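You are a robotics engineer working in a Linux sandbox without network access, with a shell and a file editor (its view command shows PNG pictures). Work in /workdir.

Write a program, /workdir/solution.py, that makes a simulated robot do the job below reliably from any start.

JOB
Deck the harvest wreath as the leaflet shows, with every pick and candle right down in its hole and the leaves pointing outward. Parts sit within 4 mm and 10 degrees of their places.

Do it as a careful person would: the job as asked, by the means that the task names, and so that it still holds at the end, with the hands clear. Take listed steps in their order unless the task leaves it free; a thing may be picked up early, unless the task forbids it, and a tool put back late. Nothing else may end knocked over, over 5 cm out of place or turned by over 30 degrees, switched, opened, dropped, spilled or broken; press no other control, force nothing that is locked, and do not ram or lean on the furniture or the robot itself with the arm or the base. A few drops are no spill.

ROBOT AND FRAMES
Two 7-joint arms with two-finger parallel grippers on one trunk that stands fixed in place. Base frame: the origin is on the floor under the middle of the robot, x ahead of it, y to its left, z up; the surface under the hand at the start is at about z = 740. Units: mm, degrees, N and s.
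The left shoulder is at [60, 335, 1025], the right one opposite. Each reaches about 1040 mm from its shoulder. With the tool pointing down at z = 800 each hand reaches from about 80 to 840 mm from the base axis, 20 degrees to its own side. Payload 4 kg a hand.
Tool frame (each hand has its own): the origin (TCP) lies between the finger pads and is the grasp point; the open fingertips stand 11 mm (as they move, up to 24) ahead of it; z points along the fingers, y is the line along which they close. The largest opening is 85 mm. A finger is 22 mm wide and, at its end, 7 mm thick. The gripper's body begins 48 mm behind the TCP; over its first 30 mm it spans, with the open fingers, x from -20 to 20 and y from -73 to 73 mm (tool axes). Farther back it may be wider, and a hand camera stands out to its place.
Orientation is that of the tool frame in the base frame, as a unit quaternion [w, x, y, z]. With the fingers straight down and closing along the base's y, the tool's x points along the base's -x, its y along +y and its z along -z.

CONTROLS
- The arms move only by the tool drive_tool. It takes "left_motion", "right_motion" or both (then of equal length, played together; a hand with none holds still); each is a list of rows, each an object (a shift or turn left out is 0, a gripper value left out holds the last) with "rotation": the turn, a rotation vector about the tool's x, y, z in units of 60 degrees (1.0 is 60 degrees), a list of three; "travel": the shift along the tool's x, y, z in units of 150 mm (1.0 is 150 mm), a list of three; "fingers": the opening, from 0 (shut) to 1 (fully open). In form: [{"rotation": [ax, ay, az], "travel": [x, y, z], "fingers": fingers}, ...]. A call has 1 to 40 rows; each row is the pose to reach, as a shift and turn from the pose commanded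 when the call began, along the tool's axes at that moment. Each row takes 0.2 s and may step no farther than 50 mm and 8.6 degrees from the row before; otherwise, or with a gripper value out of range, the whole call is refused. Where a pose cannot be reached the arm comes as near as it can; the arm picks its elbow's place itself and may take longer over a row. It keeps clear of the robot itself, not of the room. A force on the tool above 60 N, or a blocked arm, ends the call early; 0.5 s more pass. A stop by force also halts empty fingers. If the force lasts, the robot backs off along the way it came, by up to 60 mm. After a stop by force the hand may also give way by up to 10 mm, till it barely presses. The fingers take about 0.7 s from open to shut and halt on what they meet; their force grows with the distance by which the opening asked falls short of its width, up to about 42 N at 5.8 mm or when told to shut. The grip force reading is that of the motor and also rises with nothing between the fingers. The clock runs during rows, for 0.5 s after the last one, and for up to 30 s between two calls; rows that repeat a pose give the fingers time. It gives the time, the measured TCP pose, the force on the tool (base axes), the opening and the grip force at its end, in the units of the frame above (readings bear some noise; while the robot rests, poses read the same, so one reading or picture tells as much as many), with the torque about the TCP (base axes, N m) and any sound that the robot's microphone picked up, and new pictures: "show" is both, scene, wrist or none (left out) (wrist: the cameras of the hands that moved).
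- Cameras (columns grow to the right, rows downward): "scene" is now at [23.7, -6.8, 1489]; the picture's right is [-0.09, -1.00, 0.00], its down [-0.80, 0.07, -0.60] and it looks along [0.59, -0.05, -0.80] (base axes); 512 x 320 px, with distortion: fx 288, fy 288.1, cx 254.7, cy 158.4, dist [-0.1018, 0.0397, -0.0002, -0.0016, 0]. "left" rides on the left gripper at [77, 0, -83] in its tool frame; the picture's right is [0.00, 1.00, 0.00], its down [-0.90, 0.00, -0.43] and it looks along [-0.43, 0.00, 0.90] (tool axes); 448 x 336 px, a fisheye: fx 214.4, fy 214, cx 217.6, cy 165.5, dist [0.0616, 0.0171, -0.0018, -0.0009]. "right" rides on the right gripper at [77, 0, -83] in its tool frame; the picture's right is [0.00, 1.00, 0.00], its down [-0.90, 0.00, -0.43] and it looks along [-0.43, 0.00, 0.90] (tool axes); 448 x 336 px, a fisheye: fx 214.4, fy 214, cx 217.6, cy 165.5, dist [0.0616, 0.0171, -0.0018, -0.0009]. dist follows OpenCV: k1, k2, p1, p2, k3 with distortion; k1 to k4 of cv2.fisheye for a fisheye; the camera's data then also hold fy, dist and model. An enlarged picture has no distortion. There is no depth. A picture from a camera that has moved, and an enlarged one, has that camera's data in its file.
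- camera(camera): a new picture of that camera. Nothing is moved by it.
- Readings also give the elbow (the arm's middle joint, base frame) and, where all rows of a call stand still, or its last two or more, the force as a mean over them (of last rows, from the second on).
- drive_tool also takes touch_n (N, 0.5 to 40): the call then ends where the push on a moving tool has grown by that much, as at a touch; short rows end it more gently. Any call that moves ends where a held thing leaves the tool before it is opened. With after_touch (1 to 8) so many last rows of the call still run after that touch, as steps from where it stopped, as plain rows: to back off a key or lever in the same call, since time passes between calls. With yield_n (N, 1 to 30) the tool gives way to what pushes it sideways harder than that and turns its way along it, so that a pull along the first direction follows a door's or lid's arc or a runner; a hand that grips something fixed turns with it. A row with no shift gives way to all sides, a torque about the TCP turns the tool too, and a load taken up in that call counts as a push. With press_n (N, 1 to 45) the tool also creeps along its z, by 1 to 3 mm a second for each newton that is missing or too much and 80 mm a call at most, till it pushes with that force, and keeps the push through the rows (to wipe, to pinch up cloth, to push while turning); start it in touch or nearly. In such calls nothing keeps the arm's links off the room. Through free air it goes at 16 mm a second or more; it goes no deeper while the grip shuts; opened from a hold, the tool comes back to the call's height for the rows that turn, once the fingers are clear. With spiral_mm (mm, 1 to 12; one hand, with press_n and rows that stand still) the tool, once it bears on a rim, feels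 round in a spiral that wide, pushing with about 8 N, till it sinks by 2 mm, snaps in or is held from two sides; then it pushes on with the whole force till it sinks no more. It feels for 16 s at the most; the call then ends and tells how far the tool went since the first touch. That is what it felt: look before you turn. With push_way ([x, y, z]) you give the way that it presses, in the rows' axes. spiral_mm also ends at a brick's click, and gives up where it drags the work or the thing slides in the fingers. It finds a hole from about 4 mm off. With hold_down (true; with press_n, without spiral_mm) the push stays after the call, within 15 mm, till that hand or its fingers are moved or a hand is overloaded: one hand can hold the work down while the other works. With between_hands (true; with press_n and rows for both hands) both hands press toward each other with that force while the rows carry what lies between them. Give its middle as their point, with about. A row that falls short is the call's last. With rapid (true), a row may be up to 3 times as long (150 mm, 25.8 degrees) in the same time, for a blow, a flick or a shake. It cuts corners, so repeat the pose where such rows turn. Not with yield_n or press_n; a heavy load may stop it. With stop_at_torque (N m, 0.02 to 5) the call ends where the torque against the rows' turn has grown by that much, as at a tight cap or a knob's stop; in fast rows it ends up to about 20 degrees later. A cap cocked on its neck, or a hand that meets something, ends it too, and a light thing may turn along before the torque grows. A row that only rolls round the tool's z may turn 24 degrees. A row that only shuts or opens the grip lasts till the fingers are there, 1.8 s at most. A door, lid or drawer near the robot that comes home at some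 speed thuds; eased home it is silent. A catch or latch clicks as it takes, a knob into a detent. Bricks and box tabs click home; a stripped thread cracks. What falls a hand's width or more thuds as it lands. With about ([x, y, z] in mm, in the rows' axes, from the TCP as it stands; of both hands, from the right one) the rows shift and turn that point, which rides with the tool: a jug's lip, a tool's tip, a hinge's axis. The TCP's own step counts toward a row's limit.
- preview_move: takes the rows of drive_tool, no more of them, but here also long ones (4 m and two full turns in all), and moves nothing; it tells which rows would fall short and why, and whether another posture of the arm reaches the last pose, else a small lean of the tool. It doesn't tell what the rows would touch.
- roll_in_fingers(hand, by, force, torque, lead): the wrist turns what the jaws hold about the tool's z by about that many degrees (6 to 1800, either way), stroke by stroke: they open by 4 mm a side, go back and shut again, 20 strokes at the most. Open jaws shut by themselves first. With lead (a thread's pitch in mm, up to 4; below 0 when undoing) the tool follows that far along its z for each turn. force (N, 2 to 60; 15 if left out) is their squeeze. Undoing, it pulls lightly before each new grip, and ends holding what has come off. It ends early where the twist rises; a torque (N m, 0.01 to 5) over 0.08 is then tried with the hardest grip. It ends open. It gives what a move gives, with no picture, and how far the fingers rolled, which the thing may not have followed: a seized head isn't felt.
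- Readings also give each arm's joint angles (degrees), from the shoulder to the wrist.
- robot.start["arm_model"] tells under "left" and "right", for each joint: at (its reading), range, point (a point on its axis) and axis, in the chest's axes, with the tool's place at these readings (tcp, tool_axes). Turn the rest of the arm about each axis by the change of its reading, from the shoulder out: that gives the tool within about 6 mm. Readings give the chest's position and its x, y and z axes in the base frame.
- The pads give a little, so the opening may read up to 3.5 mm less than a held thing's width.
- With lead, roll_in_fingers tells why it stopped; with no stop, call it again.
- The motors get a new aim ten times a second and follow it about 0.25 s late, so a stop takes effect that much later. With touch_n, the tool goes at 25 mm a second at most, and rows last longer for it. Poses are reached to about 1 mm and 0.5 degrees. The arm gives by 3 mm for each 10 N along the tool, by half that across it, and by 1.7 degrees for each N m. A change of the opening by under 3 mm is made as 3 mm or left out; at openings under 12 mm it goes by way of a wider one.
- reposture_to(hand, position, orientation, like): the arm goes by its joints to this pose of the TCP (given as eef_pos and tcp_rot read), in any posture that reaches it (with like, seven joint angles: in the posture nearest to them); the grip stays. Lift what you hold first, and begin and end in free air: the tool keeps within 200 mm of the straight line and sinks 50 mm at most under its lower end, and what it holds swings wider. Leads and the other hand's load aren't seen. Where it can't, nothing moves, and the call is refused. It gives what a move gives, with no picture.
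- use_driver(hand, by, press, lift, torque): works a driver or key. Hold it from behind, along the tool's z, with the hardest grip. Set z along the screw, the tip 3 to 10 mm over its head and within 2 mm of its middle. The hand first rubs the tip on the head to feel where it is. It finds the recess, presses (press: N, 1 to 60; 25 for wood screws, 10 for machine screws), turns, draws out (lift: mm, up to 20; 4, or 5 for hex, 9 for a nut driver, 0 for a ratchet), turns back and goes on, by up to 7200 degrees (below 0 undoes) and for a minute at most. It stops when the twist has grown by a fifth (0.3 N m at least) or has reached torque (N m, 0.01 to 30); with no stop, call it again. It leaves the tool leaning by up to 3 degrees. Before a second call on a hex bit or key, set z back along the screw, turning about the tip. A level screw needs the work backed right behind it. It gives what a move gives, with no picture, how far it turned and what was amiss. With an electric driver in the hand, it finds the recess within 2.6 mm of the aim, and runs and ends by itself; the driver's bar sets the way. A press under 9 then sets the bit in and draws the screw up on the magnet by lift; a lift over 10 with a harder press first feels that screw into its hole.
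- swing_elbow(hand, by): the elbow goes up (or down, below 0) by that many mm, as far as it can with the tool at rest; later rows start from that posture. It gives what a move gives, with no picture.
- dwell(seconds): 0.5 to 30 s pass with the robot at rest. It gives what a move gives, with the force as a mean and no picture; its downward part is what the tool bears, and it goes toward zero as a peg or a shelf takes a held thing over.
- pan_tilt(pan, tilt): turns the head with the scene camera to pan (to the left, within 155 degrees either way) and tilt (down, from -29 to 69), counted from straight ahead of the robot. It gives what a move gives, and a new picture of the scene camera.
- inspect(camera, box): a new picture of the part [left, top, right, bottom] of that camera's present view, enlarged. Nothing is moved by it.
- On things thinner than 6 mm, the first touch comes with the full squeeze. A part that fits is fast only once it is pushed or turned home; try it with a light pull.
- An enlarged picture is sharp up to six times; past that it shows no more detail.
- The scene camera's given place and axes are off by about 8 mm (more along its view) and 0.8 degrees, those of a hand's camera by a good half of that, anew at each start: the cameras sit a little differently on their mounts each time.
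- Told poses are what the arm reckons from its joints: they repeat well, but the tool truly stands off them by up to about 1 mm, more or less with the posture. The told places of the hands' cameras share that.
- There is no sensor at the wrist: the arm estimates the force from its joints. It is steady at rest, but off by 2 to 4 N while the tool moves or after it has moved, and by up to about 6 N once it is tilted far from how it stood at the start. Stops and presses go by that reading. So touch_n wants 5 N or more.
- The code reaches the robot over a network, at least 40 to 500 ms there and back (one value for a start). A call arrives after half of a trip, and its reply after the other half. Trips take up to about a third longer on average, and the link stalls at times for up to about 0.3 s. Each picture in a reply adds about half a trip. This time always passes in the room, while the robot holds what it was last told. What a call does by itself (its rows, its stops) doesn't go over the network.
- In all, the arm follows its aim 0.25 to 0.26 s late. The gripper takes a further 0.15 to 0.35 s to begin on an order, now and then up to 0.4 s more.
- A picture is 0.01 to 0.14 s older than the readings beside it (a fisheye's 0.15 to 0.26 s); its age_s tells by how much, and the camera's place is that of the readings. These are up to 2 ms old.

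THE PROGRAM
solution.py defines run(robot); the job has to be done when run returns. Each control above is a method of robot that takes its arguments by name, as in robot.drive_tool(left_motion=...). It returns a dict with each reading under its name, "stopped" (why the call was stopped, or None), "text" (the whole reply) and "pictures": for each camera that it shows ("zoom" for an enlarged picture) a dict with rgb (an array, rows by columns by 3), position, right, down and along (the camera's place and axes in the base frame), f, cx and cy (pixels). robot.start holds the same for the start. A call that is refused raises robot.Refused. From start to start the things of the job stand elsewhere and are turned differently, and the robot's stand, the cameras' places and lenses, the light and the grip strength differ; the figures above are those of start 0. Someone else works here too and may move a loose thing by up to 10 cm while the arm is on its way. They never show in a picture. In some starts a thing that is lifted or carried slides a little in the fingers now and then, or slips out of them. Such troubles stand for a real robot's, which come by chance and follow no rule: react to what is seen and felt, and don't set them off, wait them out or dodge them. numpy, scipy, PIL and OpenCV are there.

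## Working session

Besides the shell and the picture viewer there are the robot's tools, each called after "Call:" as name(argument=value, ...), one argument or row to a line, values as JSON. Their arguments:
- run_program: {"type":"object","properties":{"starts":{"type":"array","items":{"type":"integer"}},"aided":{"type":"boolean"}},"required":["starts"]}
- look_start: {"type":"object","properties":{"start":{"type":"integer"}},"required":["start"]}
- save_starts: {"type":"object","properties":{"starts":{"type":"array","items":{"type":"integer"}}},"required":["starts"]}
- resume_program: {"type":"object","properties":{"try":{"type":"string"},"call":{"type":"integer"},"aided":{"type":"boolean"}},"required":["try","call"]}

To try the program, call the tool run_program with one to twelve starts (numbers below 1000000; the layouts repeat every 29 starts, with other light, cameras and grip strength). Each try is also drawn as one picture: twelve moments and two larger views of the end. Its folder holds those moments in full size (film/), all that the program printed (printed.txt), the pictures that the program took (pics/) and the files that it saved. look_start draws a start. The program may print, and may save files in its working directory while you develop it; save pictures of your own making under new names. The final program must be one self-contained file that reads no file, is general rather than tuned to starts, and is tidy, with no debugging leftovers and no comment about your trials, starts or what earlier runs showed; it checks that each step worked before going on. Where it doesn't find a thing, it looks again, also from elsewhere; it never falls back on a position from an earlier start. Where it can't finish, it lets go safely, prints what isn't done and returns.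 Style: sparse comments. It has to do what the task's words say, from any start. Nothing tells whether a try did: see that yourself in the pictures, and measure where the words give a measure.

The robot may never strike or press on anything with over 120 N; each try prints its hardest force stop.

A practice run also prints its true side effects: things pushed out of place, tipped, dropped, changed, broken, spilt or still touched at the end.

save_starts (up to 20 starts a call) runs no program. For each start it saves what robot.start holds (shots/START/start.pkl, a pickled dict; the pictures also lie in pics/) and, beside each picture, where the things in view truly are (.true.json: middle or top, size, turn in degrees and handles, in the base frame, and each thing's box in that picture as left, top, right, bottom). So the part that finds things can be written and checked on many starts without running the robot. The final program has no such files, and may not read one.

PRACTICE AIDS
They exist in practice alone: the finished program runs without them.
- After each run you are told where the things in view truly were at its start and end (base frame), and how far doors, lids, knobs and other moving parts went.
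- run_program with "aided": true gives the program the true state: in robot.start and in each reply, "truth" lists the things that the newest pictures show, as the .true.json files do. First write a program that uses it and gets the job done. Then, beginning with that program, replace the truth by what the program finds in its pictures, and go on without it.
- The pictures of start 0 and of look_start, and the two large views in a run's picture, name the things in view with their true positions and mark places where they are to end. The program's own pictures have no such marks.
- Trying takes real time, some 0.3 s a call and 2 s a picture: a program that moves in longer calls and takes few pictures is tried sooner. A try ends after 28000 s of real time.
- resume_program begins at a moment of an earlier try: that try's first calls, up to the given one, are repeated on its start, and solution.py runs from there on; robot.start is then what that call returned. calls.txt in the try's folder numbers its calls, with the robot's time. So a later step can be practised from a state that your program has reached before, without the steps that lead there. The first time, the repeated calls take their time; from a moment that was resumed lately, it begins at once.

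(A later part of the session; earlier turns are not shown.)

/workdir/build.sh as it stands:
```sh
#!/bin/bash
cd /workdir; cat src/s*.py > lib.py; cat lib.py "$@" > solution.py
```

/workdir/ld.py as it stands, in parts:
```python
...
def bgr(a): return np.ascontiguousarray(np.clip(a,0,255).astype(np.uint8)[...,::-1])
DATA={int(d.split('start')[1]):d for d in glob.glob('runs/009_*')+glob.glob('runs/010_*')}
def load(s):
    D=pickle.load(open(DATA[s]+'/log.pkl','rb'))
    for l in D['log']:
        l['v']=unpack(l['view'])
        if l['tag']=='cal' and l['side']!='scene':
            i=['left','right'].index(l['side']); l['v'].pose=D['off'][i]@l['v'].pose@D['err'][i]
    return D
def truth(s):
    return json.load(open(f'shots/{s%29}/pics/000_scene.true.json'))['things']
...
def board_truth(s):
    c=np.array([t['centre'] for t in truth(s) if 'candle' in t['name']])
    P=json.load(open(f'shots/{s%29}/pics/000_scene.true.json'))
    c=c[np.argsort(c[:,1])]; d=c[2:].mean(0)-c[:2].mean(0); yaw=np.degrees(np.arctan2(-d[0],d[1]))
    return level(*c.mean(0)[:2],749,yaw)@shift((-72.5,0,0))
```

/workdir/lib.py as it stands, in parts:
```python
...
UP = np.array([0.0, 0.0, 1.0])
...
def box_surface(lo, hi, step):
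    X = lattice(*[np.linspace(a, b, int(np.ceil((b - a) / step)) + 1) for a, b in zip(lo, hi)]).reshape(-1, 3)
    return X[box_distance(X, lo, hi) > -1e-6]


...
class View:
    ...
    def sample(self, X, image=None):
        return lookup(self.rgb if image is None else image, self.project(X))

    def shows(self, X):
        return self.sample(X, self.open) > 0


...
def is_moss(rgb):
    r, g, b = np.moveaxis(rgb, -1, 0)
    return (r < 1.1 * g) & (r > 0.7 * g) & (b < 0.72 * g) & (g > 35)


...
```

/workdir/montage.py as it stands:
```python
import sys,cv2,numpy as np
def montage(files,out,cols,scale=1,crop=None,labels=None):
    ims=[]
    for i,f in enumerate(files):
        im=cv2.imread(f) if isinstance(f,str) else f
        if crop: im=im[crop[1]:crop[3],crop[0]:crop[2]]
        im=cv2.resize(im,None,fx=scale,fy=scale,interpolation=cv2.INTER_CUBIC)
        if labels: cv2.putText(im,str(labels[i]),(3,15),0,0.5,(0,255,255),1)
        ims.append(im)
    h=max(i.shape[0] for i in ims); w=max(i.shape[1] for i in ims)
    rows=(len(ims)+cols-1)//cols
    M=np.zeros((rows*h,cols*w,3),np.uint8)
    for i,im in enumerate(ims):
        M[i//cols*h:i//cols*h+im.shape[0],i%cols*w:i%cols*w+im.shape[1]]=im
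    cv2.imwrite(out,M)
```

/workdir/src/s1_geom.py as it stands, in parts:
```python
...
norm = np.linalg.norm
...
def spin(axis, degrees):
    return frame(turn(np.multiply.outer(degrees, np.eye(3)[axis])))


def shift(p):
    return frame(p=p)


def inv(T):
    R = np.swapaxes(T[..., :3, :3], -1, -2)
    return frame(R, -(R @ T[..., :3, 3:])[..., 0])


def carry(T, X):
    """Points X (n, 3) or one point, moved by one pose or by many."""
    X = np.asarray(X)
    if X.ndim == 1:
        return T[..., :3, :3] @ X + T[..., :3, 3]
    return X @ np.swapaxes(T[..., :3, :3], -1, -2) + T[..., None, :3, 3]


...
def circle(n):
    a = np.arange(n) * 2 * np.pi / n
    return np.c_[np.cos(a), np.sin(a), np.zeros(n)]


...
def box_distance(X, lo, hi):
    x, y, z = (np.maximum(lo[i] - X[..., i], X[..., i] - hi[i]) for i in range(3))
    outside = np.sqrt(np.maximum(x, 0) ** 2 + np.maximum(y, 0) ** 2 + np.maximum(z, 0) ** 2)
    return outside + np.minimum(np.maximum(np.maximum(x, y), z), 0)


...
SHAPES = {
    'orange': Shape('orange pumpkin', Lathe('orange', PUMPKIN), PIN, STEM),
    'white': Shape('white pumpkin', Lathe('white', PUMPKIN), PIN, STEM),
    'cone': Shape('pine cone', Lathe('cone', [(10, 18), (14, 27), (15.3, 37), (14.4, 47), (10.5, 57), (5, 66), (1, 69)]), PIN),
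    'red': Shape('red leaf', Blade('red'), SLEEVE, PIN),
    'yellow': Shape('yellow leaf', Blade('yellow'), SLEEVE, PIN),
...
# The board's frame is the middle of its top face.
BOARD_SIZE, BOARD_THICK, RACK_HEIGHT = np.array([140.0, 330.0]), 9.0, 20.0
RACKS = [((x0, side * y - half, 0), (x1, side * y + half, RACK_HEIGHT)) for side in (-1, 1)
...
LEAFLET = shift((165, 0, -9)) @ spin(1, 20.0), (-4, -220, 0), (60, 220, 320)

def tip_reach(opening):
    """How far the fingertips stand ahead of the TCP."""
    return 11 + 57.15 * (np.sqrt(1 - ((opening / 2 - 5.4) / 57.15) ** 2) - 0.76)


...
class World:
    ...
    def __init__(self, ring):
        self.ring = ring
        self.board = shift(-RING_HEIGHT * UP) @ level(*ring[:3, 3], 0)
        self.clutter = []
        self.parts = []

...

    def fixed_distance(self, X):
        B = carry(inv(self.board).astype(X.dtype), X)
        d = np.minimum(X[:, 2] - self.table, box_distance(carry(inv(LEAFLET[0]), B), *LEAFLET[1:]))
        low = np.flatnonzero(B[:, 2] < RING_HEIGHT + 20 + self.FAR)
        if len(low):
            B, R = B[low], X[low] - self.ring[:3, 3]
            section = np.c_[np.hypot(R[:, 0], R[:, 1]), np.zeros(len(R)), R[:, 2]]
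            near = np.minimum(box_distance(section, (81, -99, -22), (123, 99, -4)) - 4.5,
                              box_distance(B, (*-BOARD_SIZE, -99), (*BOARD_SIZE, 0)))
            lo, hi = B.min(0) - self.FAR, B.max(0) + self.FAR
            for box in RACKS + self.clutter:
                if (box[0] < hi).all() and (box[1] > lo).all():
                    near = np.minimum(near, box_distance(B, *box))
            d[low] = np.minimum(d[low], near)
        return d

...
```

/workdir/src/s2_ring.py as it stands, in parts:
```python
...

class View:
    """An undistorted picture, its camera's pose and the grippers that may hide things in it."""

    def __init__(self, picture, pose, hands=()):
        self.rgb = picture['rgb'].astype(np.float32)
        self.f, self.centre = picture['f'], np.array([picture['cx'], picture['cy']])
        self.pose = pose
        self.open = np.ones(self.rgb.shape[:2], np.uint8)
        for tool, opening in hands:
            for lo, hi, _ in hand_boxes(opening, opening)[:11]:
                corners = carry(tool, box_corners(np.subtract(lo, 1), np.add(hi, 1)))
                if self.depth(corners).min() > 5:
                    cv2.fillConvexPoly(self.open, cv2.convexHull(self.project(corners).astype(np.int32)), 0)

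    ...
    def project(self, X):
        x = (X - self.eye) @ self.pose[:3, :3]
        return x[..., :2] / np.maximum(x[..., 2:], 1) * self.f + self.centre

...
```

```bash
cd /workdir
python3 - <<'EOF'
s=open('/workdir/src/s1_geom.py').read()
old=s[s.index("BOARD_SIZE, BOARD_THICK"):s.index("def tip_reach")]
new='''BOARD_SIZE, BOARD_THICK, RACK_HEIGHT = np.array([140.0, 340.0]), 9.0, 20.0
RACK_HOLES = np.array([[(a, side * y, RACK_HEIGHT), (b, side * y, RACK_HEIGHT)] for side in (-1, 1)
                       for a, b, y in ((-105, -35, 190), (-105, -35, 275), (35, 105, 190), (40, 105, 275))], float)
RACKS = [(a - (edge, edge, RACK_HEIGHT), b + (edge, edge, 0)) for (a, b), edge in zip(RACK_HOLES, (13.3, 13.3, 13.3, 20.5) * 2)]
LEAFLET_FOOT, LEAFLET_LEAN, LEAFLET_SIZE = 170.0, 30.0, (210.0, 300.0)


'''
s=s.replace(old,new)
s=s.replace("""        self.clutter = []
""","""        self.leaflet = self.board @ shift((LEAFLET_FOOT - 10, 0, -BOARD_THICK))
        self.leaflet_width = LEAFLET_SIZE[0] + 70
        self.clutter = []
""")
s=s.replace("""        d = np.minimum(X[:, 2] - self.table, box_distance(carry(inv(LEAFLET[0]), B), *LEAFLET[1:]))
""","""        d = np.minimum(X[:, 2] - self.table, self.leaflet_distance(X))
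""")
s=s.replace("""    def fixed_distance(self, X):""","""    def leaflet_distance(self, X):
        L = carry(inv(self.leaflet @ spin(1, LEAFLET_LEAN)).astype(X.dtype), X)
        return box_distance(L, (0, -self.leaflet_width, -99), (150, self.leaflet_width, LEAFLET_SIZE[1]))

    def fixed_distance(self, X):""")
open('/workdir/src/s1_geom.py','w').write(s)
s=open('/workdir/src/s2_ring.py').read()
s=s.replace('''class View:
    """An undistorted picture, its camera's pose and the grippers that may hide things in it."""

    def __init__(self, picture, pose, hands=()):
        self.rgb = picture['rgb'].astype(np.float32)
''','''TABLE, BOARD, MOSS = (141, 160, 140), (180, 152, 113), (140, 144, 80)


def tones(rgb):
    """Redness, blueness and brightness, on a log scale."""
    r, g, b = np.moveaxis(np.log(np.asarray(rgb, np.float32) + 8), -1, 0)
    return np.stack([r - g, b - g, g], -1)


def balanced(rgb):
    """The picture with the exposure and colour cast at which table, board and moss look as usual."""
    usual, gain = np.array([TABLE, BOARD, MOSS], float), np.ones(3)
    pixels = rgb[::6, ::6].reshape(-1, 3) + 1.0
    for reach in (0.16, 0.1, 0.06, 0.05):
        apart = norm((tones(pixels * gain)[:, None] - tones(usual)) * (1, 1, 0.12), axis=-1)
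        plain = apart.min(1) < reach
        if plain.mean() > 0.05:
            gain = np.median(usual[apart.argmin(1)[plain]] / pixels[plain], 0)
    return (rgb * gain).astype(np.float32)


class View:
    """An undistorted picture, its camera's pose and the grippers that may hide things in it."""

    def __init__(self, picture, pose, hands=()):
        self.rgb = balanced(picture['rgb'])
''')
open('/workdir/src/s2_ring.py','w').write(s)
EOF
./build.sh
cat >> ld.py <<'EOF'
KIND={'beeswax candle':'candle','red leaf pick':'red','yellow leaf pick':'yellow','orange pumpkin pick':'orange','white pumpkin pick':'white','pine cone pick':'cone'}
CEN={'candle':(0,0,43.5),'red':(17.5,0,28.5),'yellow':(17.5,0,28.5),'orange':(0,0,26.2),'white':(0,0,26.2),'cone':(0,0,32.5)}
def true_pose(t):
    k=KIND[t['name']]
    if t['tilt']<=1: R=spin(2,t['yaw']+90.)
    elif k in('red','yellow') and t['tilt']==55 and t['centre'][2]==745: R=spin(2,t['yaw']+90.)@spin(1,55.)
    else: return None
    return shift(t['centre'])@R@shift(-np.array(CEN[k],float))
EOF
cat > t.py <<'EOF'
from ld import *
np.set_printoptions(precision=2,suppress=True,linewidth=200)
def masks(shape,T,v):
    out=[]
    for p in shape.pieces:
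        V=p.vertices.copy()
        if shape.name=='candle': V[:,2]=np.maximum(V[:,2],22)
        uv=v.project(carry(T,V)); m=np.zeros(v.open.shape,np.uint8); uv=np.round(uv*8).astype(np.int32)
        cv2.fillPoly(m,[cv2.convexHull(uv) if p.convex else uv],1,shift=3); out.append(m)
    return out
S={}; ims=[]
rng=np.random.default_rng(0)
for s in sorted(DATA):
    D=load(s)
    for l in D['log']:
        if not l['tag'].startswith('tile'): continue
        v=l['v']; im=bgr(v.rgb)
        for t in truth(s)[1:]:
            T=true_pose(t)
            if T is None: continue
            sh=SHAPES[KIND[t['name']]]; M=masks(sh,T,v)
            for i,(p,m) in enumerate(zip(sh.pieces,M)):
                if p.colour=='pin' and (t['tilt']<=1 and abs(T[2,3]-751)<1.3): continue
                cv2.drawContours(im,cv2.findContours(m,0,1)[0],-1,(255,0,255),1)
                mm=cv2.erode(m,np.ones((3,3) if p.colour=='stem' else (5,5),np.uint8))&v.open
                if p.colour!='stem':
                  for j,o in enumerate(M):
                    if j!=i and not (i==0 and sh.pieces[j].colour=='pin'): mm&=1-cv2.dilate(o,np.ones((3,3),np.uint8))
                px=v.rgb[mm>0]
                if len(px): S.setdefault(p.colour,[]).append(px[rng.integers(len(px),size=min(len(px),60))])
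        S.setdefault('all',[]).append(v.rgb.reshape(-1,3)[rng.integers(448*448,size=200)])
        if s in(30,37): ims.append(im)
montage(ims[:12:1],'v/a.png',4)
S={k:np.concatenate(x) for k,x in S.items()}; pickle.dump(S,open('colours0.pkl','wb'))
P=np.full((700,1500,3),255,np.uint8)
cols=dict(all=(200,200,200),orange=(0,128,255),white=(255,0,255),cone=(0,0,0),red=(0,0,255),yellow=(0,220,220),wax=(0,160,0),sleeve=(128,0,128),pin=(255,0,0),stem=(255,200,0))
for k,c in cols.items():
    f=tones(S[k]); print(k,len(f))
    for u,vv,w in f[rng.integers(len(f),size=20000 if k=='all' else 2500)]:
        cv2.circle(P,(int((u+0.4)*400),int((0.2-vv)*350)),0,c,-1); cv2.circle(P,(int(750+(u-vv+0.3)*280),int((5.9-w)*230)),0,c,-1)
cv2.imwrite('v/b.png',P)
EOF
python3 t.py
```

```text
all 33600
orange 4346
white 7504
cone 11165
red 2760
yellow 4878
wax 15414
sleeve 7534
pin 2997
stem 9524
```

View /workdir/v/a.png

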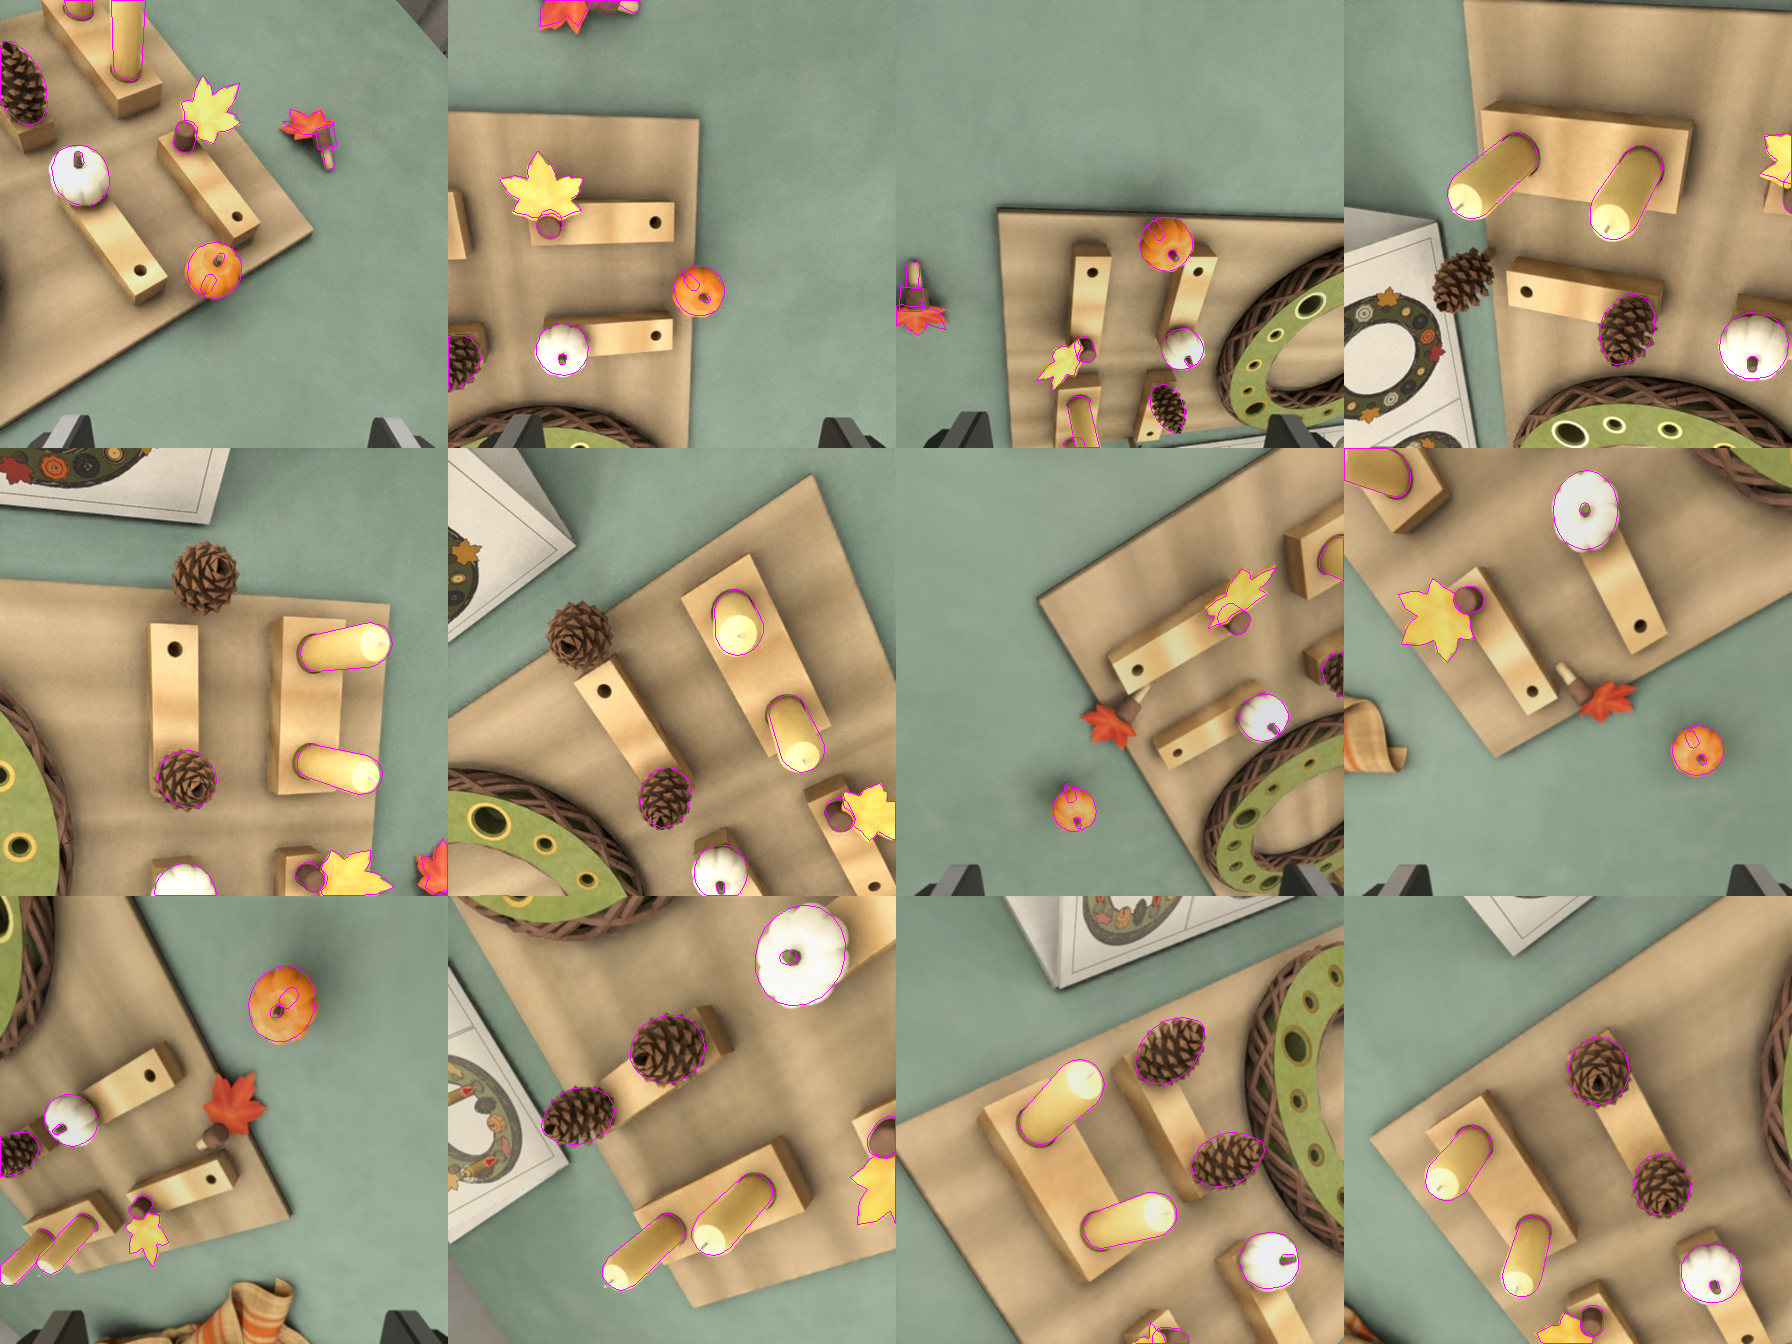

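View /workdir/v/b.png

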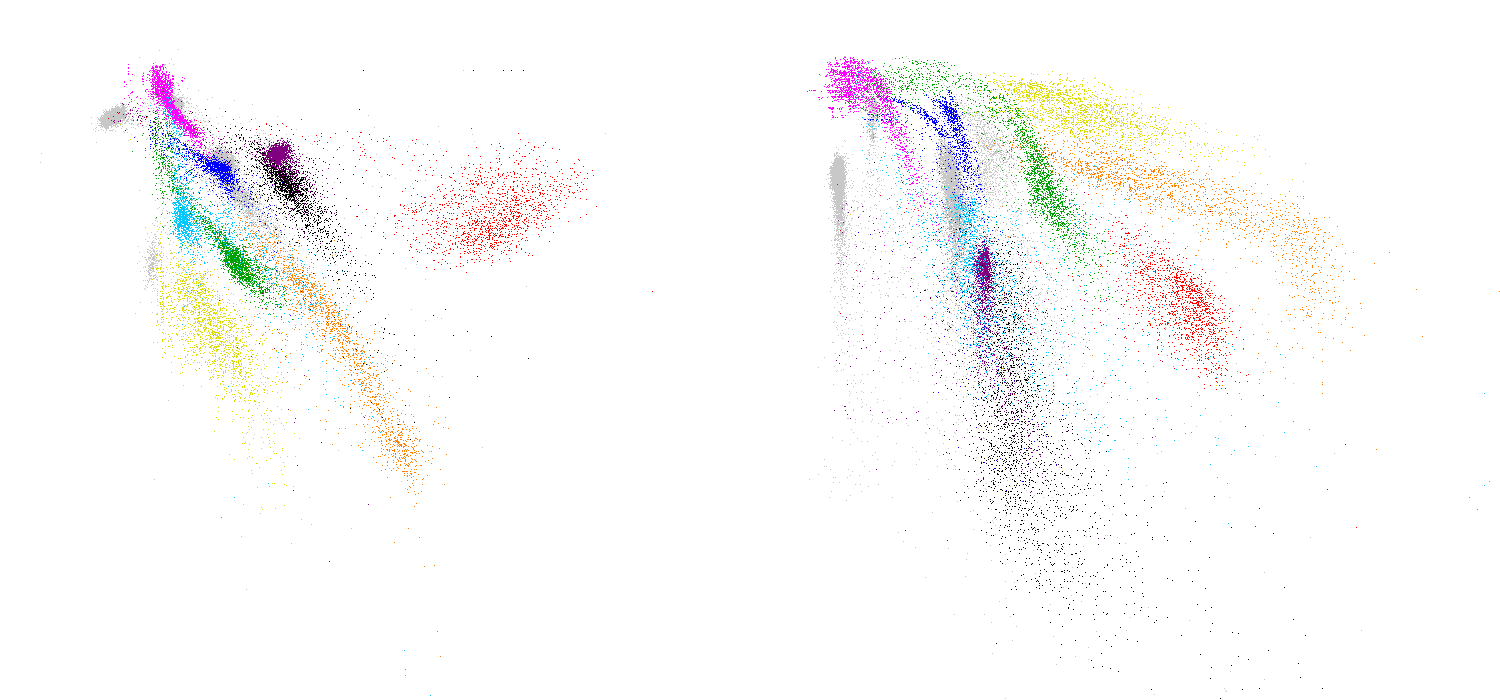

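```bash
cd /workdir; cat > t.py <<'EOF'
from ld import *
np.set_printoptions(precision=2,suppress=True,linewidth=200)
S=pickle.load(open('colours0.pkl','rb'))
# background samples
rng=np.random.default_rng(0)
for s in sorted(DATA):
    D=load(s); B=board_truth(s)
    for l in D['log']:
        if l['side']=='scene': continue
        v=l['v']
        if l['tag']=='cal':
            X=carry(D['ring'],np.r_[circle(60)*127-UP*12,circle(60)*75-UP*12]); px=v.sample(X); px=px[~is_moss(px)&(px[:,1]>5)&(px[:,1]<125)]; S['vine']=np.r_[S.get('vine',np.zeros((0,3))),px]
        else:
            for lo,hi in RACKS[0::4]+RACKS[1::4]:
                X=carry(B,box_surface(lo+(20,1,1),hi-(20,1,1),6)); X=X[(X[:,2]>760)&v.shows(X)]; px=v.sample(X); S['rack']=np.r_[S.get('rack',np.zeros((0,3))),px[(px[:,0]>1.08*px[:,1])&(px[:,0]<1.5*px[:,1])][::4]]
for k,px in S.items():
    if k=='all': continue
    f=tones(px)
    if k=='stem': px=px[(f[:,0]<0.2)&(f[:,1]<-0.2)&(f[:,2]<5.2)]
    if k=='white': px=px[f[:,0]>-0.08]
    f=tones(px); b=px.sum(1)
    out=[]
    for q in (1.5,10,30,55,80,95,99.3):
        lo,hi=np.percentile(b,[max(q-1.5,0),min(q+1.5,100)]); m=(b>=lo)&(b<=hi)
        out.append(tuple(np.median(px[m],0).round().astype(int).tolist()))
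        if q in(10,55,95): out.append(1.48*np.median(np.abs(f[m]-np.median(f[m],0)),0))
    print(k,*out)
EOF
python3 t.py
```

```text
wax (134, 100, 50) (163, 128, 67) [0.03 0.03 0.02] (183, 148, 81) (213, 176, 100) [0.02 0.02 0.01] (251, 232, 156) (260, 257, 197) [0.03 0.09 0.01] (274, 269, 206)
red (136, 61, 44) (199, 71, 47) [0.05 0.05 0.04] (209, 82, 53) (218, 92, 56) [0.06 0.06 0.04] (226, 102, 63) (238, 114, 75) [0.12 0.07 0.07] (248, 127, 83)
sleeve (63, 42, 28) (89, 64, 47) [0.04 0.04 0.02] (121, 88, 67) (141, 102, 79) [0.01 0.01 0.01] (150, 109, 84) (157, 115, 89) [0.01 0.01 0.01] (163, 122, 93)
pin (58, 44, 26) (117, 95, 68) [0.03 0.04 0.05] (201, 170, 124) (229, 199, 149) [0.03 0.02 0.01] (248, 216, 162) (255, 226, 171) [0.05 0.02 0.01] (269, 232, 176)
orange (139, 74, 21) (200, 105, 31) [0.03 0.06 0.03] (231, 136, 51) (235, 156, 76) [0.09 0.09 0.02] (247, 170, 85) (257, 183, 99) [0.09 0.08 0.02] (264, 193, 110)
stem (65, 58, 30) (82, 75, 45) [0.03 0.04 0.02] (105, 97, 60) (123, 115, 72) [0.01 0.04 0.02] (142, 134, 85) (153, 144, 95) [0.01 0.04 0.02] (161, 153, 117)
cone (28, 13, 3) (41, 26, 15) [0.06 0.09 0.03] (59, 40, 26) (80, 56, 38) [0.04 0.05 0.02] (115, 83, 58) (148, 109, 79) [0.03 0.04 0.03] (166, 128, 97)
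yellow (226, 174, 58) (231, 194, 82) [0.07 0.1  0.02] (239, 206, 91) (254, 218, 99) [0.04 0.08 0.02] (257, 236, 117) (267, 245, 126) [0.06 0.08 0.01] (279, 251, 130)
white (142, 126, 96) (199, 183, 154) [0.01 0.01 0.03] (227, 224, 210) (242, 241, 225) [0.02 0.06 0.01] (256, 254, 239) (268, 266, 251) [0.02 0.03 0.01] (273, 272, 261)
vine (38, 25, 17) (60, 43, 32) [0.03 0.03 0.03] (81, 59, 45) (99, 73, 56) [0.02 0.02 0.01] (115, 86, 66) (133, 100, 77) [0.03 0.02 0.02] (141, 110, 83)
rack (95, 70, 40) (125, 93, 56) [0.03 0.05 0.03] (194, 158, 108) (229, 191, 131) [0.03 0.03 0.01] (245, 207, 146) (255, 221, 159) [0.03 0.02 0.01] (262, 228, 166)
```

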